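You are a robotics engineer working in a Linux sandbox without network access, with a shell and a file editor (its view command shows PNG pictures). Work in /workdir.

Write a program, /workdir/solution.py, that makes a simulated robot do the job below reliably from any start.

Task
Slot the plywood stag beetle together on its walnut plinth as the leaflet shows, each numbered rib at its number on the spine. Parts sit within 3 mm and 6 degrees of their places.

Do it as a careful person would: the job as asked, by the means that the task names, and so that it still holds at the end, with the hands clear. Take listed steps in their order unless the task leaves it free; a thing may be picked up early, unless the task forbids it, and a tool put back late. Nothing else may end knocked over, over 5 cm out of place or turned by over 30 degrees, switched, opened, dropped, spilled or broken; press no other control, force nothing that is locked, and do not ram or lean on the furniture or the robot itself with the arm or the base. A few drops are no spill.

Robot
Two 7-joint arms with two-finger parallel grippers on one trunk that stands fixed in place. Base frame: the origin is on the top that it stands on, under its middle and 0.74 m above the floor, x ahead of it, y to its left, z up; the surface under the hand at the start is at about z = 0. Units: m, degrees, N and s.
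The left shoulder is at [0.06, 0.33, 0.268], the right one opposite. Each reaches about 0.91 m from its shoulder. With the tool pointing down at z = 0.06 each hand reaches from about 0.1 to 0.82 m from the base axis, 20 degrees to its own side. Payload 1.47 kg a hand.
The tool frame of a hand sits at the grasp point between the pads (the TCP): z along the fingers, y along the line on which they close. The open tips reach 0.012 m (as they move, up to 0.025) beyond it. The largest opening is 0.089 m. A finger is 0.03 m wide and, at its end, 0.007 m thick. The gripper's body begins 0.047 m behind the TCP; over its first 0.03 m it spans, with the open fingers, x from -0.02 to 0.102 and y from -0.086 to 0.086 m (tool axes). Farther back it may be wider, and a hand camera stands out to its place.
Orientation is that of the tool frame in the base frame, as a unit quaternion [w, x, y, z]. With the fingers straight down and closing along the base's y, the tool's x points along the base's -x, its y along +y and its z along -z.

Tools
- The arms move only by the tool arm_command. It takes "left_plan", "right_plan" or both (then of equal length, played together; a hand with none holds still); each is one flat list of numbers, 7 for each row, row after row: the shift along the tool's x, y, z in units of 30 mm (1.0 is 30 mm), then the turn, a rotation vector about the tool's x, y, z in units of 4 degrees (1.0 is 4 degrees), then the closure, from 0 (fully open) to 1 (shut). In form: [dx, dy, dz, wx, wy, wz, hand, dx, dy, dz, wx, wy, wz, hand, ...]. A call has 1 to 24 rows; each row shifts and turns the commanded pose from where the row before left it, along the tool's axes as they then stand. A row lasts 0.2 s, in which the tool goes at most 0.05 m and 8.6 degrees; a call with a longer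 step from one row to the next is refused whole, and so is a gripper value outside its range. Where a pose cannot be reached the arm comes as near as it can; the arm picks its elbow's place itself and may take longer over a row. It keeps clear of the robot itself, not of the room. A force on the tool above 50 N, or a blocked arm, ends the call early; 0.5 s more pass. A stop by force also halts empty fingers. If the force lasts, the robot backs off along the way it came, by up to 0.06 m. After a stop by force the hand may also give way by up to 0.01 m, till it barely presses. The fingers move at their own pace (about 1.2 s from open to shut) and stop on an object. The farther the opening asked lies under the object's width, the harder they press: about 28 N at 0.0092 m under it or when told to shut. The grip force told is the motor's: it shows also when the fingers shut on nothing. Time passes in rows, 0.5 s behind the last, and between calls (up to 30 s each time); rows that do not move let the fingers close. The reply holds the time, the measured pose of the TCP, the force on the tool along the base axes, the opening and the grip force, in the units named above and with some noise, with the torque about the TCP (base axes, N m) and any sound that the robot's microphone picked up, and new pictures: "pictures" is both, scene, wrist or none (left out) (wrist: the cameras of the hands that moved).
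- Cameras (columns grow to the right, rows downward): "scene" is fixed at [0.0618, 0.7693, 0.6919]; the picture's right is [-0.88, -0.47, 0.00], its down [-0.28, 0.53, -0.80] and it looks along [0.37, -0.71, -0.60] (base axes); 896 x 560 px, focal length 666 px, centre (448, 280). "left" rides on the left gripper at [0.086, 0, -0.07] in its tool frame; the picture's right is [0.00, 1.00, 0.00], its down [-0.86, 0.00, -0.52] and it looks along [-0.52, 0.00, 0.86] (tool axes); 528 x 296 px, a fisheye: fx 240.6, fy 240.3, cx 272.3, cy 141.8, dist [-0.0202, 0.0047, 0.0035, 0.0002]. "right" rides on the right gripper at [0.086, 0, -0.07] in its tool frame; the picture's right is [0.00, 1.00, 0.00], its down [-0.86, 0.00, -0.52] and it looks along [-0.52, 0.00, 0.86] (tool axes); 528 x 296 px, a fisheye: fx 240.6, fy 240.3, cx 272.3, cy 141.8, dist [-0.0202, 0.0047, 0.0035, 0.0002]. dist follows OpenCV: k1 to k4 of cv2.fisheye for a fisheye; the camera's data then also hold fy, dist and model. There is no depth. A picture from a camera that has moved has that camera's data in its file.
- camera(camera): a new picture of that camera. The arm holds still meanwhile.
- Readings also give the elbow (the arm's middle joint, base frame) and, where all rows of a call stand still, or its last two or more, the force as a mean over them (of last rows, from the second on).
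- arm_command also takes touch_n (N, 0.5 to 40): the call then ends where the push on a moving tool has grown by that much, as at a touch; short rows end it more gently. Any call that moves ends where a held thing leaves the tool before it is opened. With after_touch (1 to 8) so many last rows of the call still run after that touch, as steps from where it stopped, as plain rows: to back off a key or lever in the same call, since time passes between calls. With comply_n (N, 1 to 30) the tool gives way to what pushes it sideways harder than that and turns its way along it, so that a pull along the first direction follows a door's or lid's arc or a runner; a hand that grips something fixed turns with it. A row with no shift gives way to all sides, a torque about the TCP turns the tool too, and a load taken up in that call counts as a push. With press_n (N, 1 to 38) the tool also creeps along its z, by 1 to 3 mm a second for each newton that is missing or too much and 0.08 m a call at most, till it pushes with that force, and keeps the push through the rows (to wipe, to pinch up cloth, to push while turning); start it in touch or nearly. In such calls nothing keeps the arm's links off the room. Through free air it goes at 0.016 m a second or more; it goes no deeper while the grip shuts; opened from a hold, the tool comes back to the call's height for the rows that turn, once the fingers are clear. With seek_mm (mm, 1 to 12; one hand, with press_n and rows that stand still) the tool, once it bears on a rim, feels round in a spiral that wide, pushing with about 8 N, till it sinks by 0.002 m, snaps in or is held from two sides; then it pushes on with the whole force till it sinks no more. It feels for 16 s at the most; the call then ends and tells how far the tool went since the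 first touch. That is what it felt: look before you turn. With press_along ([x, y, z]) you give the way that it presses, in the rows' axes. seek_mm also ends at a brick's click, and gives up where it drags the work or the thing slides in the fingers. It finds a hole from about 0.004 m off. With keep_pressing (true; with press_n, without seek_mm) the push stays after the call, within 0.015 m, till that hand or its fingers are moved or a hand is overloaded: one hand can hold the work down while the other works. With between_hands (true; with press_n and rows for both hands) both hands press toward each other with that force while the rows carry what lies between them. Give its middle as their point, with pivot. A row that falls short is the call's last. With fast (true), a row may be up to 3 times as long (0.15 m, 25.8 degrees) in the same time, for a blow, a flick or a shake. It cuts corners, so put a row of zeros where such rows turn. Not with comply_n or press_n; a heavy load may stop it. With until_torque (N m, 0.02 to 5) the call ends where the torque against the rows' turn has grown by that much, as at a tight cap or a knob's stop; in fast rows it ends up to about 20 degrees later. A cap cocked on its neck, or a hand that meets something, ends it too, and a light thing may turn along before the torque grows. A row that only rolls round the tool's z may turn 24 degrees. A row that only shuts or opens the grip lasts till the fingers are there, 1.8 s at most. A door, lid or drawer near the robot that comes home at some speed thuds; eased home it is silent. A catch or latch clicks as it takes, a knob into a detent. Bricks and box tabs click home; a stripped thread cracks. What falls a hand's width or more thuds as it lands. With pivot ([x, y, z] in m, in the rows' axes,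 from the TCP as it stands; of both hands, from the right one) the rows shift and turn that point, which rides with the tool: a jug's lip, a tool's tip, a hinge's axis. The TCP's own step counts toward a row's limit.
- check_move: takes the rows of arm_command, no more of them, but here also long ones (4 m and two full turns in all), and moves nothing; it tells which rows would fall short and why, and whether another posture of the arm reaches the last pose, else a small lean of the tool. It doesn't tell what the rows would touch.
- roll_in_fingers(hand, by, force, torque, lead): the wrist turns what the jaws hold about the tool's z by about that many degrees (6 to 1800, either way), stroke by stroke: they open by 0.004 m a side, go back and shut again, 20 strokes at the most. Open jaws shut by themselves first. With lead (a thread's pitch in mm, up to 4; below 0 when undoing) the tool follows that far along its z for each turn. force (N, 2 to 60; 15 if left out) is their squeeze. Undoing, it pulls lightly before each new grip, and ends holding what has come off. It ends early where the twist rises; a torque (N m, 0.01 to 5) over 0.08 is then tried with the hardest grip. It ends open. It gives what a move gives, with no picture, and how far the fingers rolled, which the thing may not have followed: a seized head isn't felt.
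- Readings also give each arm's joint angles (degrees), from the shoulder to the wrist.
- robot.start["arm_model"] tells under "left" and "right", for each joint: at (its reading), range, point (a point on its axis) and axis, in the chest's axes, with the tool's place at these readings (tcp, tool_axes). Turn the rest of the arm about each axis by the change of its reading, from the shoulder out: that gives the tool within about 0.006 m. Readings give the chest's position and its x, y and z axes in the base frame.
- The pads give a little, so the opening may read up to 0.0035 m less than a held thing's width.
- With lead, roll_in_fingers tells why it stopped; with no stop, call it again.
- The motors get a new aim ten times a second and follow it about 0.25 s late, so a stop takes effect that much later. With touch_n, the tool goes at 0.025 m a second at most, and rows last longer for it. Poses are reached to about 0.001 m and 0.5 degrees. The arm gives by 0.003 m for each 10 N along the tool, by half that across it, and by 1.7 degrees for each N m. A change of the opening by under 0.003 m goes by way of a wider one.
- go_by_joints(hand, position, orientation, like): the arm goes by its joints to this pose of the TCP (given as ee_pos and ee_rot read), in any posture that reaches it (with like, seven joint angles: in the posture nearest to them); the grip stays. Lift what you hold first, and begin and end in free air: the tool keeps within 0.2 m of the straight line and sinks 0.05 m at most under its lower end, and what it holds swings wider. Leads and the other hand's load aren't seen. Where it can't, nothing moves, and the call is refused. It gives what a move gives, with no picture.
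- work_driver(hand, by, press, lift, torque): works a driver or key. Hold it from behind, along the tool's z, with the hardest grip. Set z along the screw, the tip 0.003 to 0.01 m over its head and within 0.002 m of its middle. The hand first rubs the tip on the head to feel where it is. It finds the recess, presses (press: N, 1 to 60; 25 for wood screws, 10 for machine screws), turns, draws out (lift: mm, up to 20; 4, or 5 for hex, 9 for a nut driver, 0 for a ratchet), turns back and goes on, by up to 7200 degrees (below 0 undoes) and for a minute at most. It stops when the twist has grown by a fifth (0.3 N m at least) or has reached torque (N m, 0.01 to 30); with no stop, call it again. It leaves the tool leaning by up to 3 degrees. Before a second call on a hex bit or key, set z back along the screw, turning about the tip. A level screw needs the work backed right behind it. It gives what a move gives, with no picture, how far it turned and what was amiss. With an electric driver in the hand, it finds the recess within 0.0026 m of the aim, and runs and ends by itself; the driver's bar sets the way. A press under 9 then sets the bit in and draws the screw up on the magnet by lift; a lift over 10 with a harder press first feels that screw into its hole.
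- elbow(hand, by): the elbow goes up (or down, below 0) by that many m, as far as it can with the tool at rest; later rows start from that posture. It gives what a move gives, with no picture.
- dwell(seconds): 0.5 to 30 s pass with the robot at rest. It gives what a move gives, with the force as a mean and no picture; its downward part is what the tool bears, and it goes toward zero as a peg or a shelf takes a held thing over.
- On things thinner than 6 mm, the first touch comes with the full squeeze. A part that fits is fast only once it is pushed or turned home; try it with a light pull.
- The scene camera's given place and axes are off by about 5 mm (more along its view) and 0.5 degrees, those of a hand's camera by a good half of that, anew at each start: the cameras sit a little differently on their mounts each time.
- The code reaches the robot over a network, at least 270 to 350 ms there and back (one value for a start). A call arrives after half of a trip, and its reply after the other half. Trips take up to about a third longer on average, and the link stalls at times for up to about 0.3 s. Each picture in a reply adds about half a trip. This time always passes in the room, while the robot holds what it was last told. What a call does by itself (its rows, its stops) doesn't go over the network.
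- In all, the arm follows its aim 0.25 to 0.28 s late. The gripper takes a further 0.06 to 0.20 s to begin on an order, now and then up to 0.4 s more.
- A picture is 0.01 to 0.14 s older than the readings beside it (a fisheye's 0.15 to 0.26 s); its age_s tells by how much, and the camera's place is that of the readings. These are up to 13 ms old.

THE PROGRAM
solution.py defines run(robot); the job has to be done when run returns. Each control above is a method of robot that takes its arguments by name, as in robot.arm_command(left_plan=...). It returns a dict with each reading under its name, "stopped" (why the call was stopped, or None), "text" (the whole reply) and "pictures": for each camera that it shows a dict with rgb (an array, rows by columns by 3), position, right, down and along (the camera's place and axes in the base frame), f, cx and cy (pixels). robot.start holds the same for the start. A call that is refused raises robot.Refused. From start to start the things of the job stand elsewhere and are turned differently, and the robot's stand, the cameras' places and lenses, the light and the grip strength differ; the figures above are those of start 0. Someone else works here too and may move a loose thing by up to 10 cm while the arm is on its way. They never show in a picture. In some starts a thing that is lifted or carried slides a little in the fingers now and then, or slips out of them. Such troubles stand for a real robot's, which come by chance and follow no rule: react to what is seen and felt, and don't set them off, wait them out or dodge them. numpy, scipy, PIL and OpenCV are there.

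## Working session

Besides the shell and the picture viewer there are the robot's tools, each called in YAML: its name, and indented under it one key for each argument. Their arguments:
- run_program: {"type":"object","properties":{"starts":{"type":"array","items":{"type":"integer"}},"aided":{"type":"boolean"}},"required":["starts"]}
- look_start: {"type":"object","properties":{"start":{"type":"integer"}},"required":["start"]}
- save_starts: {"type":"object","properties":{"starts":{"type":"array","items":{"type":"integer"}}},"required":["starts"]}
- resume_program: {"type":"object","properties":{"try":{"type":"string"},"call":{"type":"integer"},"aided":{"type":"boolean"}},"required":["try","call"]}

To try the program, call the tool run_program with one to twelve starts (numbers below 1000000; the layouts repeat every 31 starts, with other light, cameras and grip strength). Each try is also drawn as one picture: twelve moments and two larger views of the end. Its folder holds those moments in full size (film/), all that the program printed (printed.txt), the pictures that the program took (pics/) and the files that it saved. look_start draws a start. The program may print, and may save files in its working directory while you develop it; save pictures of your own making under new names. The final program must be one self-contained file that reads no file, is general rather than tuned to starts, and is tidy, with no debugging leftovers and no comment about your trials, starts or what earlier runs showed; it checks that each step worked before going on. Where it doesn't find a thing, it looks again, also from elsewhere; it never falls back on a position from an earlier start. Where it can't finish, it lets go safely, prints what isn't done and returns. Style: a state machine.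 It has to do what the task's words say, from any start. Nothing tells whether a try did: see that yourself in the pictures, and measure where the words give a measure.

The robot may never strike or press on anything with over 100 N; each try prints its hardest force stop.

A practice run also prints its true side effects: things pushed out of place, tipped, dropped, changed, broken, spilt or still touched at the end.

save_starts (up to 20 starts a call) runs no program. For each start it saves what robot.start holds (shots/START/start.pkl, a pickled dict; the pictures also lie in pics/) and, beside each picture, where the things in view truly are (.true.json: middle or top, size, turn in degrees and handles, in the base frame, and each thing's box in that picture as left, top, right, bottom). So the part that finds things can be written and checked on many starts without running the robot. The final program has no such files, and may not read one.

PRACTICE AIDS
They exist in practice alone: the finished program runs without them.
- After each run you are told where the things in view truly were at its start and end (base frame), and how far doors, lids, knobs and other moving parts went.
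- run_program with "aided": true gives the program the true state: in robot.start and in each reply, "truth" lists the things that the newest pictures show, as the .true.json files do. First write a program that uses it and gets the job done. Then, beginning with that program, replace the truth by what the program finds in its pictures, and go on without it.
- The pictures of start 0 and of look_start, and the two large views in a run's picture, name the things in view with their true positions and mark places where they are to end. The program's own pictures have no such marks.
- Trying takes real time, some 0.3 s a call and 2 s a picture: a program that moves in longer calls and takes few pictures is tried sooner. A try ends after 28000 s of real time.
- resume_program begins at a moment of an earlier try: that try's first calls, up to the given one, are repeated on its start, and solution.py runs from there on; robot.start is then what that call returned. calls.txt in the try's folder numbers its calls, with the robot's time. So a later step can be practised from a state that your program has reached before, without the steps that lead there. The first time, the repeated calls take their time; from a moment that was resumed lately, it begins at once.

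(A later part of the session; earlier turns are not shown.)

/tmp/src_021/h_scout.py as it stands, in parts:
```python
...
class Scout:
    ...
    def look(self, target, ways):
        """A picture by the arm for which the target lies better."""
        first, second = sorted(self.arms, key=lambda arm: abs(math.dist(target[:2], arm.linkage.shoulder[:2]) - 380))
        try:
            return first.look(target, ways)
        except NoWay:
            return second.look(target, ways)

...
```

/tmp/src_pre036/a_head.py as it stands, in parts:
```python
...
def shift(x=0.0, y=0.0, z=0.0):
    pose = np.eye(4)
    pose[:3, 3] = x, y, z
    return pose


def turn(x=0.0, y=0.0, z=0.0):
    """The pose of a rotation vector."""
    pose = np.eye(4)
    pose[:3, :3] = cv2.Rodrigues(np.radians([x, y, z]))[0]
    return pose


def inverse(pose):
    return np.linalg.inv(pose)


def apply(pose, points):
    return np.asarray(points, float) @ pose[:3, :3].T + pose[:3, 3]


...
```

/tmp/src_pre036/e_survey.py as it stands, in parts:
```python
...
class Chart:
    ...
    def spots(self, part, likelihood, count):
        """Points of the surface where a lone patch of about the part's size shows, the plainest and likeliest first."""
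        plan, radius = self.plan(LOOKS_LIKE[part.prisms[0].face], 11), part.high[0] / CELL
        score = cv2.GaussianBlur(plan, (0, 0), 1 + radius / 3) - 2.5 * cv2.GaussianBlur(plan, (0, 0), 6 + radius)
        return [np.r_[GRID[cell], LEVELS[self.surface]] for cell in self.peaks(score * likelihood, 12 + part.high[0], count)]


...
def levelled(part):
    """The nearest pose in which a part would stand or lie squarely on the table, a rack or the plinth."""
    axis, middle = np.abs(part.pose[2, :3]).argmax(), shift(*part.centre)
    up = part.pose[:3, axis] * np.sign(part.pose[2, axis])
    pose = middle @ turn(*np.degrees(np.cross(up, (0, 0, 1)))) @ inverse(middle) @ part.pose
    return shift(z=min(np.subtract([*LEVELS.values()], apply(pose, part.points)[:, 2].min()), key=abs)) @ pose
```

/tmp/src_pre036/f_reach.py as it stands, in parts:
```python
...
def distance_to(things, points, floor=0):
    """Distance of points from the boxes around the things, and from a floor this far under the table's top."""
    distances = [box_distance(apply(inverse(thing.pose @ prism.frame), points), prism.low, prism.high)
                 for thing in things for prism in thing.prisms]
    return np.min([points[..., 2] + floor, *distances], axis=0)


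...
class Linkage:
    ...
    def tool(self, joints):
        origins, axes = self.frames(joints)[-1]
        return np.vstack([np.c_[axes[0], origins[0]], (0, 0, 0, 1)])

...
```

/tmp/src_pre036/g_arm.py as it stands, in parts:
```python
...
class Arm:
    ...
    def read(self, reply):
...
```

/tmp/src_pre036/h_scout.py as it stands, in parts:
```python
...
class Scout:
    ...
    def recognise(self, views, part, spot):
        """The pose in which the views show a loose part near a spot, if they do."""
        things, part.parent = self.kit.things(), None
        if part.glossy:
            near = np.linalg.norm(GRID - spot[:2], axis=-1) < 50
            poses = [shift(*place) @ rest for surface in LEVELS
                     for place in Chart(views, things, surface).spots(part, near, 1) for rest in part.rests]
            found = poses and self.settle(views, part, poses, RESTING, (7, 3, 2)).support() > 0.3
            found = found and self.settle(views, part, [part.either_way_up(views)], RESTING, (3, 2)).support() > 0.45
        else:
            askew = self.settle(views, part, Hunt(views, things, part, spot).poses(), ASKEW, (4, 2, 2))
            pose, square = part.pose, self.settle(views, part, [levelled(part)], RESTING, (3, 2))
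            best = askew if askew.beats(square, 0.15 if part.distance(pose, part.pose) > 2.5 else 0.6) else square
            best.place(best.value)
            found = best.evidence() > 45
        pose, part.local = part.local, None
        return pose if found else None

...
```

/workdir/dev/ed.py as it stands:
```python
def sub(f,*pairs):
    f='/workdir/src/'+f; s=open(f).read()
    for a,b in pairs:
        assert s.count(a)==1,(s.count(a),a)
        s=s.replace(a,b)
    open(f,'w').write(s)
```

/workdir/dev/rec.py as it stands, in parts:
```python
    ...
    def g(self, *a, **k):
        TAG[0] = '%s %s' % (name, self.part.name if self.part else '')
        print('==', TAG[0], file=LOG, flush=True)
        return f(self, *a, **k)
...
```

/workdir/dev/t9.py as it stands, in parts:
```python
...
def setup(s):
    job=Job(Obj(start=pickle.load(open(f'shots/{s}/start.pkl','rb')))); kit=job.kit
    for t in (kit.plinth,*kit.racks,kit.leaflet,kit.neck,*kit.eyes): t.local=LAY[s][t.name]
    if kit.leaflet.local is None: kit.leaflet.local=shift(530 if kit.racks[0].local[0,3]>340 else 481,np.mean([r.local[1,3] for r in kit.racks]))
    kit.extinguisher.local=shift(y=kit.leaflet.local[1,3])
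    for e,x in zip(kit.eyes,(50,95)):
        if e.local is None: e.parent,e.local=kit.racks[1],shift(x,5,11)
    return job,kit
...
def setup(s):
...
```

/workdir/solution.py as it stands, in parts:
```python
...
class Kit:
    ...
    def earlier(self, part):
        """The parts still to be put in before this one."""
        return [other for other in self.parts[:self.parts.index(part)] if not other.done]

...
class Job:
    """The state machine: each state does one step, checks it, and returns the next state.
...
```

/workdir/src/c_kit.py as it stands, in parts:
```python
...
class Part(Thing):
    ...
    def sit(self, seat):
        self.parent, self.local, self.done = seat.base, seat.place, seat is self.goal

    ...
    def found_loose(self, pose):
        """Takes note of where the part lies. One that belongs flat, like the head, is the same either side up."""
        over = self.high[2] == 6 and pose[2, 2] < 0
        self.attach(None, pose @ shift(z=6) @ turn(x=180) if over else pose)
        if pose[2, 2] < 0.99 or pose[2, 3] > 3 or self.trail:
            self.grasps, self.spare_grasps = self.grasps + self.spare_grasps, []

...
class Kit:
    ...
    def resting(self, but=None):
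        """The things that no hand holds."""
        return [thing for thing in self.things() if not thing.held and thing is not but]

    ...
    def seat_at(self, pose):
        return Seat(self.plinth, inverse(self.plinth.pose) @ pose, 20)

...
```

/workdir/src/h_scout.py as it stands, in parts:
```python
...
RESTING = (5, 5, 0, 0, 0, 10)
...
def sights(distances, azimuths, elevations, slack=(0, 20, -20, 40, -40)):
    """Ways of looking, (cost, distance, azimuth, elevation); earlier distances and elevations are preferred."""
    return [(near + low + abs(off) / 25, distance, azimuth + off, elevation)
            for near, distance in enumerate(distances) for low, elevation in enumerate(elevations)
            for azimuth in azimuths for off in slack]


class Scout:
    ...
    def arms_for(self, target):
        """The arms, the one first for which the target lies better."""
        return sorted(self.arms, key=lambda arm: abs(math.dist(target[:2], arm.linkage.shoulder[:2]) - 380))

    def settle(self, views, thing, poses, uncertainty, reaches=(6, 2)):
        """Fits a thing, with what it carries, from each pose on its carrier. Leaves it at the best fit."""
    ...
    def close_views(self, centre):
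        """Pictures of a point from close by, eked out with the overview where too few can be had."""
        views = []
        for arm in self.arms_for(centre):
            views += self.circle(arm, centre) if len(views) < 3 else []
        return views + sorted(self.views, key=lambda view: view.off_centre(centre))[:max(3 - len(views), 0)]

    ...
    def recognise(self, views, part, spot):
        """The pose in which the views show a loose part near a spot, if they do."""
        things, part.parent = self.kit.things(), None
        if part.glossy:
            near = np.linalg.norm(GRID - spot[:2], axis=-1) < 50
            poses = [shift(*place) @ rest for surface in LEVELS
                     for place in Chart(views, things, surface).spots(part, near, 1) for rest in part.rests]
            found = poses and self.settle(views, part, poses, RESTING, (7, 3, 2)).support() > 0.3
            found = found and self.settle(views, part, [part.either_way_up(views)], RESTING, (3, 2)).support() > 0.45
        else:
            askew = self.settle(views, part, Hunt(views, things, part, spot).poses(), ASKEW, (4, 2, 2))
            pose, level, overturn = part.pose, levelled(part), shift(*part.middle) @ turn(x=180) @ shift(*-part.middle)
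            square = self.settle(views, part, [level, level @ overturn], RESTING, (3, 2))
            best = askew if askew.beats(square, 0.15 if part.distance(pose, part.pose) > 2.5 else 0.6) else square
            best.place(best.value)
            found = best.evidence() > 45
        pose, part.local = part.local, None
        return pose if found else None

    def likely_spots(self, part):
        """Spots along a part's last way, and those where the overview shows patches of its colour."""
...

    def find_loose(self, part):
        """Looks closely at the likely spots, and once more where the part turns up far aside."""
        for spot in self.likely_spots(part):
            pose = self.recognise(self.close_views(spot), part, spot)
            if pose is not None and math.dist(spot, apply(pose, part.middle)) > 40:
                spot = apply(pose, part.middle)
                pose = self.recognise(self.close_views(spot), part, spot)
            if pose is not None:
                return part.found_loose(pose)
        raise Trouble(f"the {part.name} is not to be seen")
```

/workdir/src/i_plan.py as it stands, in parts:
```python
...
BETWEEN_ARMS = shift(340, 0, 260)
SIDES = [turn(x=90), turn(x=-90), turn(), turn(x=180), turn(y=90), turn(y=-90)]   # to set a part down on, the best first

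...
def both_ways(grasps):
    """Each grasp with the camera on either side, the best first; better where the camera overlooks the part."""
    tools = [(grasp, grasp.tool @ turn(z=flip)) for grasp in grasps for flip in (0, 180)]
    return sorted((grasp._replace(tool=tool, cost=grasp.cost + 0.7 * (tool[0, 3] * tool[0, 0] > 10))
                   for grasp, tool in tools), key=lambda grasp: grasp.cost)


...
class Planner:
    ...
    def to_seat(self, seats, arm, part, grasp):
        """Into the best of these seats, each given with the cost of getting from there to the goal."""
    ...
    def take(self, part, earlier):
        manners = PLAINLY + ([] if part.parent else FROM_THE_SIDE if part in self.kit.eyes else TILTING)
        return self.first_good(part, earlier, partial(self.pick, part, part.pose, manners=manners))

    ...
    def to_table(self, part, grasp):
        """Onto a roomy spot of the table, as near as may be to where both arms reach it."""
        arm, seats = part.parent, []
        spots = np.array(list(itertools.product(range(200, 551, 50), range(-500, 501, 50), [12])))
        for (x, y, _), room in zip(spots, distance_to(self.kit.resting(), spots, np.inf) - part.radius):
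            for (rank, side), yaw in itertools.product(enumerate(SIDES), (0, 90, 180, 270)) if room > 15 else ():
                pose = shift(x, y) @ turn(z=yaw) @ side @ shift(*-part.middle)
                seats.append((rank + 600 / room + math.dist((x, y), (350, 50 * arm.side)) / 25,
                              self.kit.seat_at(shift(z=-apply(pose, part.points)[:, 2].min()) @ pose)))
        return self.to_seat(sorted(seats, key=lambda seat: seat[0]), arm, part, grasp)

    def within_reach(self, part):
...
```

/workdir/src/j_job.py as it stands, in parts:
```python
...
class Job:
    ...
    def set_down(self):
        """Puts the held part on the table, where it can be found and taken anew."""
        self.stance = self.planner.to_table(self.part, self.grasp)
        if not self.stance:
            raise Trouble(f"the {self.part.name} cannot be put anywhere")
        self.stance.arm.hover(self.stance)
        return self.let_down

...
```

```bash
cd /workdir; grep -n "def heading" -A4 src/a_head.py; cat > /tmp/e2.py <<'EOF'
exec(open('/workdir/dev/ed.py').read())
sub('h_scout.py',
('''            pose, level, overturn = part.pose, levelled(part), shift(*part.middle) @ turn(x=180) @ shift(*-part.middle)
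            square = self.settle(views, part, [level, level @ overturn], RESTING, (3, 2))
''','''            pose, square = part.pose, self.settle(views, part, [levelled(part)], RESTING, (3, 2))
'''),
('''    def find_loose(self, part):
        """Looks closely at the likely spots, and once more where the part turns up far aside."""
        for spot in self.likely_spots(part):
            pose = self.recognise(self.close_views(spot), part, spot)
            if pose is not None and math.dist(spot, apply(pose, part.middle)) > 40:
                spot = apply(pose, part.middle)
                pose = self.recognise(self.close_views(spot), part, spot)
''','''    def examine(self, part, spot):
        """Recognises a part in close views of a spot, with one more of its face if they show only its edge."""
        views = self.close_views(spot)
        pose = self.recognise(views, part, spot)
        if pose is None or part.glossy:
            return pose
        centre, normal = apply(pose, part.middle), (pose @ part.prisms[0].frame)[:3, 2]
        offsets = np.array([view.pose[:3, 3] - centre for view in views]) / 220
        if max(np.abs(offsets @ normal) / np.linalg.norm(offsets, axis=1) ** 3) < 0.25:
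            azimuths = math.degrees(math.atan2(normal[1], normal[0])) + np.array([0, 180])
            for arm in self.arms_for(centre):
                with suppress(NoWay):
                    return self.recognise([*views, arm.look(centre, sights((220, 270), azimuths, (55, 65)))], part, spot)
        return pose

    def find_loose(self, part):
        """Looks closely at the likely spots, and once more where the part turns up far aside."""
        for spot in self.likely_spots(part):
            pose = self.examine(part, spot)
            if pose is not None and math.dist(spot, apply(pose, part.middle)) > 40:
                pose = self.examine(part, apply(pose, part.middle))
'''))
EOF
python /tmp/e2.py && ./mk.sh; cat dev/sim.py; cat dev/sims.sh; cat > dev/t59.py <<'EOF'
exec(open('/workdir/dev/t9.py').read())
r=np.random.default_rng(int(sys.argv[1]))
for n in range(14):
    s=int(r.integers(31)); job,kit=setup(s); k=int(r.integers(len(kit.parts))); p=kit.parts[k]
    for q in kit.parts[:k]: q.sit(q.goal)
    G=both_ways(p.grasps+p.spare_grasps); g=G[r.integers(len(G))]; arm=job.arms[r.integers(2)]
    p.parent,p.local=arm,inverse(g.tool); t=time.time(); st=job.planner.to_table(p,g)
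    out='%d %s w%d z%s %s c%.1f %.1fs'%(s,p.name,g.width,g.tool[:3,2].round(1),arm.name,st.cost,time.time()-t)
    if st:
        p.trail=[1]; p.found_loose(st.pose); t2=job.planner.take(p,[]); out+=' at %s up %s -> %.1f'%(p.centre.round(),st.pose[2,:3].round(1),t2.cost)
    print(out,flush=True)
EOF
(timeout 250 python dev/t59.py 1 > /tmp/a.txt 2>&1 & timeout 250 python dev/t59.py 2 > /tmp/b.txt 2>&1; wait); cat /tmp/a.txt /tmp/b.txt
```

```text
51:def heading(pose):
52-    return math.degrees(math.atan2(pose[1, 0], pose[0, 0]))
53-
54-
55-def unit(vectors):
"""kinematic dry run: python dev/sim.py STARTS"""
__name__='x'
exec(open('/workdir/dev/t9.py').read())
import os
class Fake:
    class Refused(Exception): pass
    def __init__(s,start):
        s.start=start; s.t=0; s.n=0
        s.lk={'left':Linkage(1),'right':Linkage(-1)}
        s.q={h:np.array(start[h+'_joint angles']) for h in s.lk}; s.T={h:read_pose(start,h) for h in s.lk}; s.gap={h:88 for h in s.lk}
    def reply(s):
        r={'stopped':None,'pictures':{}}
        for h in s.lk:
            x,y,z,w=Rotation.from_matrix(s.T[h][:3,:3]).as_quat(); C=s.T[h]@CAMERA_MOUNT
            r.update({h+'_ee_rot':[w,x,y,z],h+'_ee_pos':s.T[h][:3,3]/1000,h+'_joint angles':s.q[h],h+'_grip_width':s.gap[h]/1000,h+'_force':[0,0,0],h+'_wrist_torque':[0,0,0]})
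            r['pictures'][h]={**s.start['pictures'][h],'right':C[:3,0],'down':C[:3,1],'along':C[:3,2]}
        return r
    def arm_command(s,**a):
        h='left' if 'left_plan' in a else 'right'; s.t+=0.9
        for row in np.reshape(a[h+'_plan'],(-1,7)):
            T=s.T[h]@shift(*row[:3]*30)@turn(*row[3:6]*4); s.t+=0.2
            if np.abs(row[:6]).max()>1e-6:
                S=np.vstack([s.lk[h].solutions(T),s.lk[h].nearby(T,s.q[h])]); d=np.linalg.norm(S-s.q[h],axis=1)
                if d.min(initial=99)>35: print('  short',job.part and job.part.name,T[:3,3].round()); break
                s.q[h]=S[d.argmin()]; s.T[h]=T
            g=np.interp(-row[6],-np.array((1,0.93,0.8,0.5,0.3,0)),(0,5.9,18.1,44.1,61.9,88.9))
            if g>0: s.gap[h]=g; s.shut=s.__dict__.get('shut',{}); s.shut[h]=0
            elif not s.shut[h]:
                st=job.stance if job.stance.arm.name==h else job.stance.taker; s.gap[h]=st.grasp.width; s.shut[h]=1
        return s.reply()
    def go_by_joints(s,hand,position,orientation,like):
        T=shift(*1000*np.array(position)); T[:3,:3]=Rotation.from_quat([*orientation[1:],orientation[0]]).as_matrix()
        s.t+=1.5+np.abs(s.q[hand]-like).max()/60; s.n+=1
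        s.T[hand]=T; s.q[hand]=np.array(like); return s.reply()
def stub(self,*a):
    self.agreement={t:np.ones(50,bool) for t in self.watched}; return self
Fit.run=stub
def survey(self):
    self.overview(); self.circle_plinth(12)
Scout.forget=lambda *a:None
Scout.survey=survey
_ins=Job.insert
def ins(self):
    st=self.stance
    if st.seat is not self.part.goal: print('  stand',self.part.name,st.arm.name,st.seat.base.name,st.seat.place[:2,3])
    elif st.cost+self.grasp.cost>9: print('  hard',self.part.name,st.arm.name,round(st.cost),st.joints.round())
    return _ins(self)
Job.insert=ins
_ho=Job.hand_over
def ho(self):
    print('  handover',self.part.name,self.stance.arm.name,round(self.stance.cost)); return _ho(self)
Job.hand_over=ho
_hu=Job.hold_up
def hu(self):
    W=self.scout.watch
    def w(st,p):
        v=W(st,p); print('  up',p.name,'BLIND' if len(v)<2 or hidden(p,v[0].pose,self.kit.resting()) else ''); return v
    self.scout.watch=w
    try: return _hu(self)
    finally: del self.scout.watch
Job.hold_up=hu
for s in map(int,sys.argv[1:]):
    job,kit=setup(s); R=Fake(job.arms[0].robot.start)
    for a in job.arms: a.robot=R
    exec(os.environ.get('PRE',''))
    t0=time.time(); print('start',s); job.run(); print('  sim %.0f s, %d swings, cpu %.0f'%(R.t,R.n,time.time()-t0),flush=True)
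export OMP_NUM_THREADS=1 OPENBLAS_NUM_THREADS=1; cd /workdir
A=${1:-0}; B=${2:-30}
(python dev/sim.py $(seq $A 2 $B) > /tmp/sa.txt 2>&1 &  python dev/sim.py $(seq $((A+1)) 2 $B) > /tmp/sb.txt 2>&1; wait); cat /tmp/sa.txt /tmp/sb.txt | uniq | cut -c1-110 | tr -s ' ' | tr '\n' ';' | sed 's/start /\n/g; s/The beetle is complete./OK/g' | grep -v '^[0-9]*;OK' | cut -c1-420
14 rib 7 w6 z[-0.9  0.   0.5] right c25.3 0.2s at [ 300. -450.   22.] up [ 0.  0. -1.] -> 24.9
1 narrow leg arch w6 z[-0.5  0.   0.9] right c24.9 0.1s at [ 350. -450.   29.] up [ 0.  0. -1.] -> 23.1
7 rib 3 w6 z[-0.9  0.   0.5] left c22.9 0.1s at [ 550. -100.   42.] up [1. 0. 0.] -> 27.4
8 left eye w13 z[-0.  -0.5 -0.9] left c16.4 1.4s at [400.  50.  10.] up [0. 0. 1.] -> 1.8
19 rib 7 w6 z[ 0.  0. -1.] left c22.3 0.1s at [550. -50.  22.] up [0. 0. 1.] -> 2.9
26 head w54 z[ 0.9  0.  -0.5] right c26.2 0.0s at [400. 100.  60.] up [-1.  0.  0.] -> 9.6
25 rib 3 w6 z[-0.9  0.  -0.5] right c19.1 0.1s at [ 550. -100.   24.] up [0. 0. 1.] -> 3.1
3 rib 3 w6 z[ 0.3  0.  -1. ] left c28.1 0.1s at [450. 100.  24.] up [0. 0. 1.] -> 3.1
30 narrow leg arch w59 z[ 0. -1. -0.] left c26.0 0.0s at [ 400. -200.    3.] up [0. 1. 0.] -> 21.8
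28 rib 1 w6 z[ 0.9  0.  -0.5] left c23.3 0.1s at [200. 150.  22.] up [-1.  0.  0.] -> 11.6
0 head w54 z[ 0.  0. -1.] left cinf 0.0s
15 rib 6 w6 z[ 0.3  0.  -1. ] right c23.2 0.1s at [ 250. -450.   26.] up [0. 0. 1.] -> 4.7
23 feeler w6 z[ 0.  0. -1.] right c23.2 0.0s at [ 400. -200.   17.] up [0. 0. 1.] -> 0.9
9 rib 7 w44 z[ 0.  1. -0.] left c24.1 0.3s at [350. 500.   3.] up [ 0. -1.  0.] -> 26.0
25 rib 2 w6 z[ 0.3  0.  -1. ] left c19.9 0.1s at [ 550. -100.   20.] up [0. 0. 1.] -> 3.8
12 left eye w5 z[-0. -1. -0.] left c16.8 0.6s at [450. 100.   6.] up [0. 1. 0.] -> 15.7
10 neck w6 z[-1.  0. -0.] right c21.5 0.1s at [400.  50.  24.] up [1. 0. 0.] -> 9.4
30 spine w6 z[-0.5  0.   0.9] left cinf 0.0s
17 rib 2 w6 z[ 0.5  0.  -0.9] right c23.2 0.1s at [ 550. -200.   20.] up [0. 0. 1.] -> 3.1
9 rib 8 w6 z[ 0.5  0.  -0.9] left c24.5 0.1s at [350. 500.  20.] up [0. 0. 1.] -> 3.1
23 rib 5 w6 z[-0.9  0.  -0.5] right c30.5 0.2s at [250. 500.  26.] up [0. 0. 1.] -> 3.8
29 rib 5 w6 z[-0.5  0.  -0.9] right c22.2 0.0s at [ 200. -400.   26.] up [0. 0. 1.] -> 6.7
28 feeler w6 z[ 0.  0. -1.] right c23.1 0.1s at [ 300. -450.   17.] up [0. 0. 1.] -> 0.9
11 rib 4 w6 z[ 0.  0. -1.] left c20.4 0.0s at [ 550. -150.   26.] up [0. 0. 1.] -> 4.6
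10 rib 3 w6 z[-0.9  0.  -0.5] right c25.7 0.2s at [ 350. -450.   42.] up [1. 0. 0.] -> 6.8
21 right eye w13 z[-0.   0.4 -0.9] right cinf 19.3s
30 rib 3 w6 z[-0.  0.  1.] right c22.4 0.0s at [ 400. -200.   24.] up [ 0.  0. -1.] -> 25.4
6 rib 6 w6 z[-0.9  0.  -0.5] right c24.8 0.0s at [ 400. -150.   44.] up [1. 0. 0.] -> 5.3
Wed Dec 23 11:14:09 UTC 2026
```

```bash
cd /workdir; cat > /tmp/e3.py <<'EOF'
exec(open('/workdir/dev/ed.py').read())
sub('i_plan.py',
('''        spots = np.array(list(itertools.product(range(200, 551, 50), range(-500, 501, 50), [12])))
        for (x, y, _), room in zip(spots, distance_to(self.kit.resting(), spots, np.inf) - part.radius):
            for (rank, side), yaw in itertools.product(enumerate(SIDES), (0, 90, 180, 270)) if room > 15 else ():
                pose = shift(x, y) @ turn(z=yaw) @ side @ shift(*-part.middle)
                seats.append((rank + 600 / room + math.dist((x, y), (350, 50 * arm.side)) / 25,
                              self.kit.seat_at(shift(z=-apply(pose, part.points)[:, 2].min()) @ pose)))
        return self.to_seat(sorted(seats, key=lambda seat: seat[0]), arm, part, grasp)
''','''        spots = np.array(list(itertools.product(range(200, 551, 50), range(-500, 501, 50), [0])))
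        for (rank, side), yaw in itertools.product(enumerate(SIDES), (0, 90, 180, 270)):
            pose = turn(z=yaw) @ side @ shift(*-part.middle)
            pose[2, 3] -= apply(pose, part.points)[:, 2].min()
            rooms = distance_to(self.kit.resting(), apply(pose, part.points[::9]) + spots[:, None], np.inf).min(1)
            seats += [(rank + 600 / room + math.dist(spot, (350, 50 * arm.side, 0)) / 25, self.kit.seat_at(shift(*spot) @ pose))
                      for spot, room in zip(spots, rooms) if room > 15]
        return self.to_seat(sorted(seats, key=lambda seat: seat[0]), arm, part, grasp)
'''))
sub('j_job.py',
('''        self.stance = self.planner.to_table(self.part, self.grasp)
''','''        self.stance, self.fumbles = self.planner.to_table(self.part, self.grasp), 0
'''))
EOF
python /tmp/e3.py && ./mk.sh; export OMP_NUM_THREADS=1 OPENBLAS_NUM_THREADS=1
(timeout 100 python dev/t59.py 1 2>&1 | grep -E "head|eye|spine|Error" > /tmp/a.txt; timeout 150 python dev/mc.py "range(0,24)" >> /tmp/a.txt 2>&1 ) & 
PRE='
_al=Job.align
def al(self):
    if self.part in (kit.parts[5],kit.eyes[0],kit.head) and self.troubles[self.stage]<3: raise Trouble("fumble")
    return _al(self)
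Job.align=al
_lose=Part.lose
def lose(p):
    T=p.pose; T[2,3]-=apply(T,p.points)[:,2].min(); _lose(p); p.found_loose(T); print(p.name,p.centre.round(),p.trail)
Part.lose=lose
_ld=Job.let_down
def ld(self):
    arm=self.part.parent; mv=arm.move
    def m(*l,**o):
        del arm.move; return mv((self.stance.tool,3))
    arm.move=m; return _ld(self)
Job.let_down=ld
' timeout 200 python dev/sim.py 6 > /tmp/b.txt 2>&1; timeout 120 python dev/sim.py 7 16 11 >> /tmp/b.txt 2>&1;  wait; cat /tmp/a.txt /tmp/b.txt
```

```text
8 left eye w13 z[-0.  -0.5 -0.9] left c14.5 1.0s at [350.  50.  10.] up [0. 0. 1.] -> 1.9
26 head w54 z[ 0.9  0.  -0.5] right c16.8 0.2s at [400. 100.  60.] up [-1.  0.  0.] -> 9.6
0 head w54 z[ 0.  0. -1.] left cinf 0.7s
0 26 rib 8 [346. 514.  19.] ok w40 c26 7s
1 14 rib 6 [420. 537.  19.] ok w51 c26 6s
2 25 rib 1 [240. 575.  19.] ok w32 c42 4s
3 25 medium leg arch [373. 344.   3.] ok w59 c22 5s
4 22 title plate [ 463. -109.   19.] ok w32 c22 8s
5 20 right wing rail [ 415. -202.   19.] ok w40 c27 7s
6 13 rib 6 [381. 258.  19.] ok w51 c26 8s
7 29 rib 8 [316. 562.  19.] ok w40 c27 7s
8 22 rib 2 [225. 265.   3.] ok w40 c46 4s
9 13 head [ 296. -276.    3.] ok w54 c5 0s
10 24 feeler [232. 452.  19.] drawn [39. 22.] lean 15 c2 -> c22 22s
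11 4 narrow leg arch [476.  99.  19.] ok w59 c22 6s
12 18 rib 1 [226. 410.   3.] drawn [-39. -22.] lean 30 c4 -> c58 20s
13 27 head [226. -95.  19.] ok w54 c14 0s
14 4 right wing rail [ 218. -344.    3.] drawn [-20.   0.] lean 30 c4 -> c39 20s
15 28 neck [630. 398.   3.] NONE 25s
start 6
Trouble: fumble
Trouble: fumble
Trouble: fumble
Trouble: the rib 2 had to be set down
rib 2 [400. -50.  20.] [array([400., -50.]), array([400., -50.])]
Trouble: fumble
Trouble: fumble
Trouble: fumble
Trouble: the head had to be set down
head [400.  -0.  60.] [array([400.,  -0.]), array([400.,  -0.])]
Trouble: fumble
Trouble: fumble
Trouble: fumble
Trouble: the left eye had to be set down
left eye [400.  -0.  10.] [array([400.,  -0.]), array([400.,  -0.])]
  hard right eye right 3 [  60.   52.    7.   90.   19.  125. -163.]
The beetle is complete.
  sim 1344 s, 202 swings, cpu 44
start 7
  up title plate 
  stand title plate left rack of the ribs [-63. 102.]
  up title plate 
  hard title plate left 12 [  13.   -9.   26.  163. -171.  -26.   30.]
The beetle is complete.
  sim 1020 s, 132 swings, cpu 51
start 16
  up head 
The beetle is complete.
  sim 983 s, 124 swings, cpu 29
start 11
The beetle is complete.
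  sim 1073 s, 136 swings, cpu 21
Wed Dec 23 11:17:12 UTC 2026
```

```bash
cd /workdir; cat > /tmp/e4.py <<'EOF'
exec(open('/workdir/dev/ed.py').read())
sub('i_plan.py',
("SIDES = [turn(x=90), turn(x=-90), turn(), turn(x=180), turn(y=90), turn(y=-90)]   # to set a part down on, the best first",
 "SIDES = [turn(), turn(x=90), turn(x=-90), turn(x=180), turn(y=90), turn(y=-90)]   # to set a part down on, the best first"),
('''        for (rank, side), yaw in itertools.product(enumerate(SIDES), (0, 90, 180, 270)):
            pose = turn(z=yaw) @ side @ shift(*-part.middle)
            pose[2, 3] -= apply(pose, part.points)[:, 2].min()
            rooms = distance_to(self.kit.resting(), apply(pose, part.points[::9]) + spots[:, None], np.inf).min(1)
            seats += [(rank + 600 / room + math.dist(spot, (350, 50 * arm.side, 0)) / 25, self.kit.seat_at(shift(*spot) @ pose))
                      for spot, room in zip(spots, rooms) if room > 15]
''','''        remoteness = np.linalg.norm(spots - (350, 50 * arm.side, 0), axis=1) / 25
        for (rank, side), yaw in itertools.product(enumerate(SIDES), (0, 90, 180, 270)):
            height = -apply(side, part.points - part.middle)[:, 2].min()
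            pose = shift(z=height + 3) @ turn(z=yaw) @ side @ shift(*-part.middle)
            rooms = distance_to(self.kit.resting(), apply(pose, part.points[::9]) + spots[:, None], np.inf).min(1)
            seats += [(rank + height / 4 + far + 600 / room, self.kit.seat_at(shift(*spot) @ pose))
                      for spot, far, room in zip(spots, remoteness, rooms) if room > 15]
'''))
EOF
python /tmp/e4.py; cat > dev/x_setdown.py <<'EOF'

_seen = set()
_carry0, _choose0 = Job.carry, Job.choose
def carry(self):
    if self.part not in _seen:
        _seen.add(self.part); return self.set_down
    return _carry0(self)
def choose(self):
    if self.kit.parts[0].done:
        nxt = [p for p in (self.kit.eyes[0], self.kit.parts[13]) if p not in _seen]
        if not nxt:
            for p in _seen: print(p.name, p.centre.round(), p.pose[2, :3].round(2), self.planner.take(p, self.kit.earlier(p)).cost)
            return self.finish
        self.early = nxt[:1]
    return _choose0(self)
Job.carry, Job.choose = carry, choose
EOF
./mk.sh; timeout 60 python dev/t59.py 1 2>&1 | grep -E "head|eye|spine|Error"; ./mk.sh dev/x_setdown.py; tail -30 solution.py | head -14
```

```text
8 left eye w13 z[-0.  -0.5 -0.9] left c14.8 0.4s at [350.  50.  13.] up [0. 0. 1.] -> 1.8
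26 head w54 z[ 0.9  0.  -0.5] right c31.8 0.3s at [400. 100.  63.] up [-1.  0.  0.] -> 9.1
0 head w54 z[ 0.  0. -1.] left c25.3 0.2s at [450.  50.   6.] up [0. 0. 1.] -> 1.7
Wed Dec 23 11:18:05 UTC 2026
def _traced(name):
    f = getattr(Job, name)
    def g(self, *a, **k):
        TAG[0] = '%s %s' % (name, self.part.name if self.part else '')
        print('==', TAG[0], file=LOG, flush=True)
        return f(self, *a, **k)
    g.__name__ = name
    setattr(Job, name, g)
for _n in ('survey', 'pick', 'carry', 'insert', 'choose', 'verify', 'recover', 'align', 'release', 'search', 'hand_over', 'finish', 'approach', 'grip', 'review', 'give_up', 'draw_plinth', 'draw_out', 'hold_up'):
    if hasattr(Job, _n): _traced(_n)
_run = run
def run(robot):
    try: _run(robot)
    finally: dump()
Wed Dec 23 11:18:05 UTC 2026
```

run_program:
  starts: [202,192]

```text
start 202: the program ran to its end; ended at 596 s after 238 calls; force stops 0; side effects: none; picture: runs/036_start202/film.png
truly, at the start (base frame, m): walnut plinth middle [0.197, 0.175, 0.012], turned 89.0 degrees; wide leg arch middle [0.461, 0.422, 0.036], turned -90.0 degrees; medium leg arch middle [0.465, 0.548, 0.035], turned -90.0 degrees; narrow leg arch middle [0.421, 0.422, 0.035], turned -90.0 degrees; shell rib middle [0.295, 0.548, 0.022], turned -90.0 degrees; shell rib middle [0.301, 0.422, 0.026], turned -90.0 degrees; shell rib middle [0.363, 0.548, 0.03], turned -90.0 degrees; shell rib middle [0.431, 0.548, 0.032], turned -90.0 degrees; shell rib middle [0.381, 0.422, 0.033], turned -90.0 degrees; shell rib middle [0.397, 0.548, 0.032], turned -90.0 degrees; chest rib middle [0.341, 0.422, 0.028], turned -90.0 degrees; chest rib middle [0.329, 0.548, 0.026], turned -90.0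 degrees; neck piece middle [0.57, 0.432, 0.012], turned 96.0 degrees; feeler piece middle [0.261, 0.422, 0.023], turned -90.0 degrees; spine piece middle [0.463, -0.156, 0.042], turned -90.0 degrees; wing rail middle [0.418, -0.093, 0.026], turned -90.0 degrees
truly, at the end (base frame, m): walnut plinth middle [0.196, 0.175, 0.012], turned 88.0 degrees; wide leg arch middle [0.194, 0.103, 0.042], turned 178.0 degrees; medium leg arch middle [0.465, 0.548, 0.035], turned -90.0 degrees; narrow leg arch middle [0.421, 0.422, 0.035], turned -90.0 degrees; shell rib middle [0.295, 0.548, 0.022], turned -90.0 degrees; shell rib middle [0.301, 0.422, 0.026], turned -90.0 degrees; shell rib middle [0.363, 0.548, 0.03], turned -90.0 degrees; shell rib middle [0.431, 0.548, 0.032], turned -90.0 degrees; shell rib middle [0.381, 0.422, 0.033], turned -90.0 degrees; shell rib middle [0.397, 0.548, 0.032], turned -90.0 degrees; chest rib middle [0.341, 0.422, 0.028], turned -90.0 degrees; chest rib middle [0.329, 0.548, 0.026], turned -90.0 degrees; neck piece middle [0.57, 0.432, 0.012], turned 96.0 degrees; feeler piece middle [0.261, 0.422, 0.023], turned -90.0 degrees; spine piece middle [0.463, -0.156, 0.042], turned -90.0 degrees; wing rail middle [0.4, 0.2, 0.02], turned 0.0 degrees
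Trouble: the wide leg arch had to be set down
Trouble: the left eye had to be set down
Trouble: the left wing rail had to be set down
left eye [400.  99.  10.] [0. 0. 1.] 23.8840440819496
left wing rail [401. 200.  20.] [-0. -0.  1.] 18.457873717738725
wide leg arch [194. 103.  41.] [0. 0. 1.] 0.8360405014034173
Not done: medium leg arch, narrow leg arch, spine, rib 1, rib 2, rib 3, rib 4, rib 5, rib 6, rib 7, rib 8, neck, left wing rail, right wing rail, head, left eye, right eye, title plate, feeler

start 192: the program ran to its end; ended at 3665 s after 1191 calls; force stops 0; side effects: none; picture: runs/036_start192/film.png
truly, at the start (base frame, m): walnut plinth middle [0.204, -0.091, 0.012], turned 159.0 degrees; wide leg arch middle [0.467, 0.148, 0.036], turned -86.0 degrees; medium leg arch middle [0.463, 0.274, 0.035], turned -86.0 degrees; narrow leg arch middle [0.427, 0.145, 0.035], turned -86.0 degrees; shell rib middle [0.293, 0.263, 0.022], turned -86.0 degrees; shell rib middle [0.308, 0.137, 0.026], turned -86.0 degrees; shell rib middle [0.361, 0.267, 0.03], turned -86.0 degrees; shell rib middle [0.429, 0.272, 0.032], turned -86.0 degrees; shell rib middle [0.387, 0.143, 0.033], turned -86.0 degrees; shell rib middle [0.395, 0.27, 0.032], turned -86.0 degrees; chest rib middle [0.348, 0.14, 0.028], turned -86.0 degrees; chest rib middle [0.327, 0.265, 0.026], turned -86.0 degrees; neck piece middle [0.157, 0.089, 0.012], turned -139.0 degrees; feeler piece middle [0.268, 0.135, 0.023], turned -86.0 degrees; spine piece middle [0.424, -0.46, 0.042], turned -102.0 degrees; wing rail middle [0.393, -0.389, 0.026], turned -102.0 degrees
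truly, at the end (base frame, m): walnut plinth middle [0.204, -0.091, 0.012], turned 159.0 degrees; wide leg arch middle [0.272, -0.116, 0.042], turned -111.0 degrees; medium leg arch middle [0.21, -0.093, 0.041], turned -111.0 degrees; narrow leg arch middle [0.144, -0.067, 0.041], turned 69.0 degrees; shell rib middle [0.302, -0.128, 0.088], turned 68.0 degrees; shell rib middle [0.282, -0.12, 0.092], turned -111.0 degrees; shell rib middle [0.261, -0.112, 0.095], turned 69.0 degrees; shell rib middle [0.241, -0.104, 0.097], turned -111.0 degrees; shell rib middle [0.22, -0.097, 0.098], turned 69.0 degrees; shell rib middle [0.2, -0.089, 0.097], turned -111.0 degrees; feeler piece middle [0.267, 0.135, 0.023], turned -86.0 degrees; spine piece middle [0.2, -0.089, 0.082], turned 159.0 degrees; wing rail middle [0.244, -0.127, 0.108], turned -21.0 degrees; wing rail middle [0.258, -0.09, 0.108], turned 159.0 degrees; title plate middle [0.349, -0.379, 0.022], turned -102.0 degrees; antlered head piece middle [0.084, -0.045, 0.095], turned 159.0 degrees
Trouble: the wide leg arch had to be set down
Trouble: the medium leg arch had to be set down
Trouble: the narrow leg arch had to be set down
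Trouble: the spine had to be set down
Trouble: the rib 1 had to be set down
Trouble: the rib 2 had to be set down
Trouble: the rib 3 had to be set down
Trouble: the rib 4 had to be set down
Trouble: the rib 5 had to be set down
Trouble: the rib 6 had to be set down
Trouble: the rib 7 had to be set down
Trouble: the rib 8 had to be set down
Trouble: the neck had to be set down
Trouble: the left wing rail had to be set down
Trouble: the right wing rail had to be set down
Trouble: the head had to be set down
Trouble: the left eye had to be set down
neck [133. -63.  80.] [-0.01  0.    1.  ] inf
rib 3 [ 261. -112.   95.] [-0.01  0.    1.  ] inf
rib 4 [ 241. -104.   97.] [-0.01  0.    1.  ] 23.420671133600298
narrow leg arch [144. -67.  41.] [0. 0. 1.] inf
wide leg arch [ 272. -116.   41.] [0. 0. 1.] inf
rib 2 [ 282. -120.   92.] [-0.01  0.    1.  ] inf
rib 6 [200. -88.  97.] [-0.01  0.    1.  ] inf
rib 8 [155. -71.  92.] [-0.01  0.    1.  ] 15.701617074159941
left eye [400.   1.   6.] [0. 1. 0.] 16.392275643608354
rib 5 [220. -96.  98.] [-0.01  0.    1.  ] 14.367204855404193
rib 1 [ 303. -127.   88.] [-0.01  0.    1.  ] inf
rib 7 [175. -79.  94.] [-0.01  0.    1.  ] 6.8393454241036
left wing rail [ 244. -127.  107.] [-0.   -0.01  1.  ] 4.281089143042601
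right wing rail [258. -89. 108.] [-0.   -0.01  1.  ] 4.282746393068942
medium leg arch [210. -92.  41.] [0. 0. 1.] inf
spine [200. -88.  82.] [-0.   -0.01  1.  ] inf
head [ 84. -44.  94.] [-0.   -0.01  1.  ] 1.1334991110817108
Not done: left eye, right eye, title plate, feeler
```

```bash
cd /workdir; cat src/*.py > solution.py; cp -r src /tmp/src_037; python -m pyflakes solution.py 2>&1 | head; python -c "
import ast,re,collections
s=open('solution.py').read(); t=ast.parse(s)
names=[n.name for n in ast.walk(t) if isinstance(n,(ast.FunctionDef,ast.ClassDef))]+re.findall(r'^([A-Z_]+) =',s,re.M)
print([n for n in names if len(re.findall(r'\b'+n+r'\b',s))<2 and not n.startswith('__')])
print(max(map(len,s.splitlines())), s.count('print('), s.count('open('))
import solution"; head -24 solution.py
```

```text
python3.13: No module named pyflakes
[]
130 2 0
"""Slots the plywood stag beetle together on its plinth, in the leaflet's order.

Every thing is found by fitting its known shape to the hand cameras' pictures. Each part is picked,
checked in the fingers, pressed home under force control and looked at again before the next one.
Lengths are millimetres, angles degrees, poses 4x4 matrices in the base frame.
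"""
import itertools
import math
from collections import Counter, namedtuple
from contextlib import contextmanager, suppress
from functools import lru_cache, partial

import cv2
import numpy as np
from scipy.spatial.transform import Rotation


# ---------------------------------------------------------------- poses

def shift(x=0.0, y=0.0, z=0.0):
    pose = np.eye(4)
    pose[:3, 3] = x, y, z
    return pose
```

run_program:
  starts: [203,204]

```text
start 203: the program ran to its end; ended at 2578 s after 1027 calls; force stops 0; side effects: none; picture: runs/037_start203/film.png
truly, at the start (base frame, m): walnut plinth middle [0.312, 0.172, 0.012], turned -131.0 degrees; wide leg arch middle [0.465, 0.429, 0.036], turned -89.0 degrees; medium leg arch middle [0.467, 0.555, 0.035], turned -89.0 degrees; narrow leg arch middle [0.425, 0.428, 0.035], turned -89.0 degrees; shell rib middle [0.297, 0.552, 0.022], turned -89.0 degrees; shell rib middle [0.305, 0.426, 0.026], turned -89.0 degrees; shell rib middle [0.365, 0.553, 0.03], turned -89.0 degrees; shell rib middle [0.433, 0.555, 0.032], turned -89.0 degrees; shell rib middle [0.385, 0.428, 0.033], turned -89.0 degrees; shell rib middle [0.399, 0.554, 0.032], turned -89.0 degrees; chest rib middle [0.345, 0.427, 0.028], turned -89.0 degrees; chest rib middle [0.331, 0.553, 0.026], turned -89.0 degrees; neck piece middle [0.165, 0.347, 0.012], turned 83.0 degrees; feeler piece middle [0.265, 0.425, 0.023], turned -89.0 degrees; spine piece middle [0.431, -0.168, 0.042], turned -95.0 degrees; wing rail middle [0.392, -0.1, 0.026], turned -95.0 degrees
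truly, at the end (base frame, m): walnut plinth middle [0.311, 0.172, 0.012], turned -132.0 degrees; wide leg arch middle [0.359, 0.226, 0.042], turned -42.0 degrees; medium leg arch middle [0.316, 0.175, 0.053], turned 137.0 degrees; narrow leg arch middle [0.267, 0.123, 0.041], turned 138.0 degrees; shell rib middle [0.378, 0.24, 0.116], turned -43.0 degrees; shell rib middle [0.363, 0.224, 0.116], turned -43.0 degrees; shell rib middle [0.347, 0.208, 0.116], turned -43.0 degrees; shell rib middle [0.332, 0.192, 0.114], turned -43.0 degrees; shell rib middle [0.317, 0.176, 0.112], turned -43.0 degrees; shell rib middle [0.302, 0.16, 0.107], turned -43.0 degrees; chest rib middle [0.285, 0.142, 0.099], turned -45.0 degrees; chest rib middle [0.27, 0.126, 0.094], turned -43.0 degrees; neck piece middle [0.256, 0.111, 0.078], turned -43.0 degrees; feeler piece middle [0.264, 0.425, 0.023], turned -89.0 degrees; spine piece middle [0.304, 0.162, 0.092], turned -133.0 degrees; wing rail middle [0.353, 0.184, 0.127], turned -133.0 degrees
Trouble: the wide leg arch has left the fingers
Trouble: the left arm was stopped: stopped (left hand): the held thing left the tool; the commanded pose is now the measured one
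Trouble: the narrow leg arch does not go in
Trouble: the neck was not gripped
Trouble: the left arm finds no clear way
Trouble: the left arm finds no clear way
Trouble: the right eye was not gripped
Trouble: the right eye is out of reach
Trouble: the right eye was not gripped
Trouble: the right eye is out of reach
Trouble: the right eye was not gripped
Trouble: the right eye is not where it was
Trouble: the right eye is out of reach
Trouble: the right eye is out of reach
Trouble: the right eye is out of reach
Trouble: the right eye is out of reach
Trouble: the right eye is out of reach
Trouble: the right eye is out of reach
Trouble: the right eye is out of reach
Not done: right eye, title plate, feeler

start 204: the program ran to its end; ended at 1351 s after 557 calls; force stops 0; side effects: none; picture: runs/037_start204/film.png
truly, at the start (base frame, m): walnut plinth middle [0.218, 0.111, 0.012], turned -174.0 degrees; wide leg arch middle [0.47, 0.41, 0.036], turned -91.0 degrees; medium leg arch middle [0.476, 0.536, 0.035], turned -91.0 degrees; narrow leg arch middle [0.43, 0.41, 0.035], turned -91.0 degrees; shell rib middle [0.306, 0.538, 0.022], turned -91.0 degrees; shell rib middle [0.31, 0.412, 0.026], turned -91.0 degrees; shell rib middle [0.374, 0.537, 0.03], turned -91.0 degrees; shell rib middle [0.442, 0.536, 0.032], turned -91.0 degrees; shell rib middle [0.39, 0.411, 0.033], turned -91.0 degrees; shell rib middle [0.408, 0.537, 0.032], turned -91.0 degrees; chest rib middle [0.35, 0.411, 0.028], turned -91.0 degrees; chest rib middle [0.34, 0.538, 0.026], turned -91.0 degrees; neck piece middle [0.522, 0.692, 0.012], turned -127.0 degrees; feeler piece middle [0.27, 0.412, 0.023], turned -91.0 degrees; spine piece middle [0.463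, -0.156, 0.042], turned -90.0 degrees; wing rail middle [0.418, -0.093, 0.026], turned -90.0 degrees
truly, at the end (base frame, m): walnut plinth middle [0.218, 0.111, 0.012], turned -174.0 degrees; wide leg arch middle [0.29, 0.119, 0.042], turned -84.0 degrees; medium leg arch middle [0.224, 0.112, 0.041], turned 96.0 degrees; narrow leg arch middle [0.154, 0.105, 0.041], turned 96.0 degrees; shell rib middle [0.323, 0.122, 0.088], turned 96.0 degrees; shell rib middle [0.301, 0.12, 0.092], turned 95.0 degrees; shell rib middle [0.279, 0.118, 0.095], turned 95.0 degrees; shell rib middle [0.257, 0.115, 0.097], turned -85.0 degrees; shell rib middle [0.235, 0.113, 0.098], turned 96.0 degrees; shell rib middle [0.214, 0.111, 0.097], turned -84.0 degrees; chest rib middle [0.188, 0.108, 0.094], turned 99.0 degrees; chest rib middle [0.166, 0.106, 0.092], turned -82.0 degrees; feeler piece middle [0.118, 0.101, 0.115], turned 95.0 degrees; spine piece middle [0.214, 0.111, 0.082], turned -174.0 degrees; wing rail middle [0.27, 0.096, 0.108], turned -174.0 degrees; wing rail middle [0.266, 0.136, 0.108], turned -174.0 degrees
The beetle is complete.
```

```bash
cd /workdir; for s in 203 204; do ls -l --time-style=full-iso runs/037_start$s | awk '{print $7,$9}' | tr '\n' ' '; echo; ls -lt --time-style=full-iso runs/037_start$s/pics | awk 'NR==2{print $7,$9} END{print $7,$9,NR}'; done; for s in 191 194 195 196 201 202; do ls -lt --time-style=full-iso runs/035_start$s/pics | awk 'NR==2{a=$7} END{print $7,a,NR}'; done; grep -n -i -E "stop|touch" runs/037_start203/calls.txt | tail -22 | cut -c1-170
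```

```text
  00:00:00.000000000 calls.txt 14:01:41.058148482 film 00:00:00.000000000 film.png 13:59:10.348723920 pics 14:00:24.594145257 printed.txt 13:13:12.297286769 solution.py 
00:00:00.000000000 000_left.json
00:00:00.000000000 990_left.png 577
  00:00:00.000000000 calls.txt 13:35:33.118082349 film 00:00:00.000000000 film.png 13:34:20.100257602 pics 13:34:38.550080047 printed.txt 13:13:11.726679261 solution.py 
00:00:00.000000000 000_left.json
00:00:00.000000000 613_left.png 269
00:00:00.000000000 00:00:00.000000000 285
00:00:00.000000000 00:00:00.000000000 269
00:00:00.000000000 00:00:00.000000000 273
00:00:00.000000000 00:00:00.000000000 271
00:00:00.000000000 00:00:00.000000000 461
00:00:00.000000000 00:00:00.000000000 255
```

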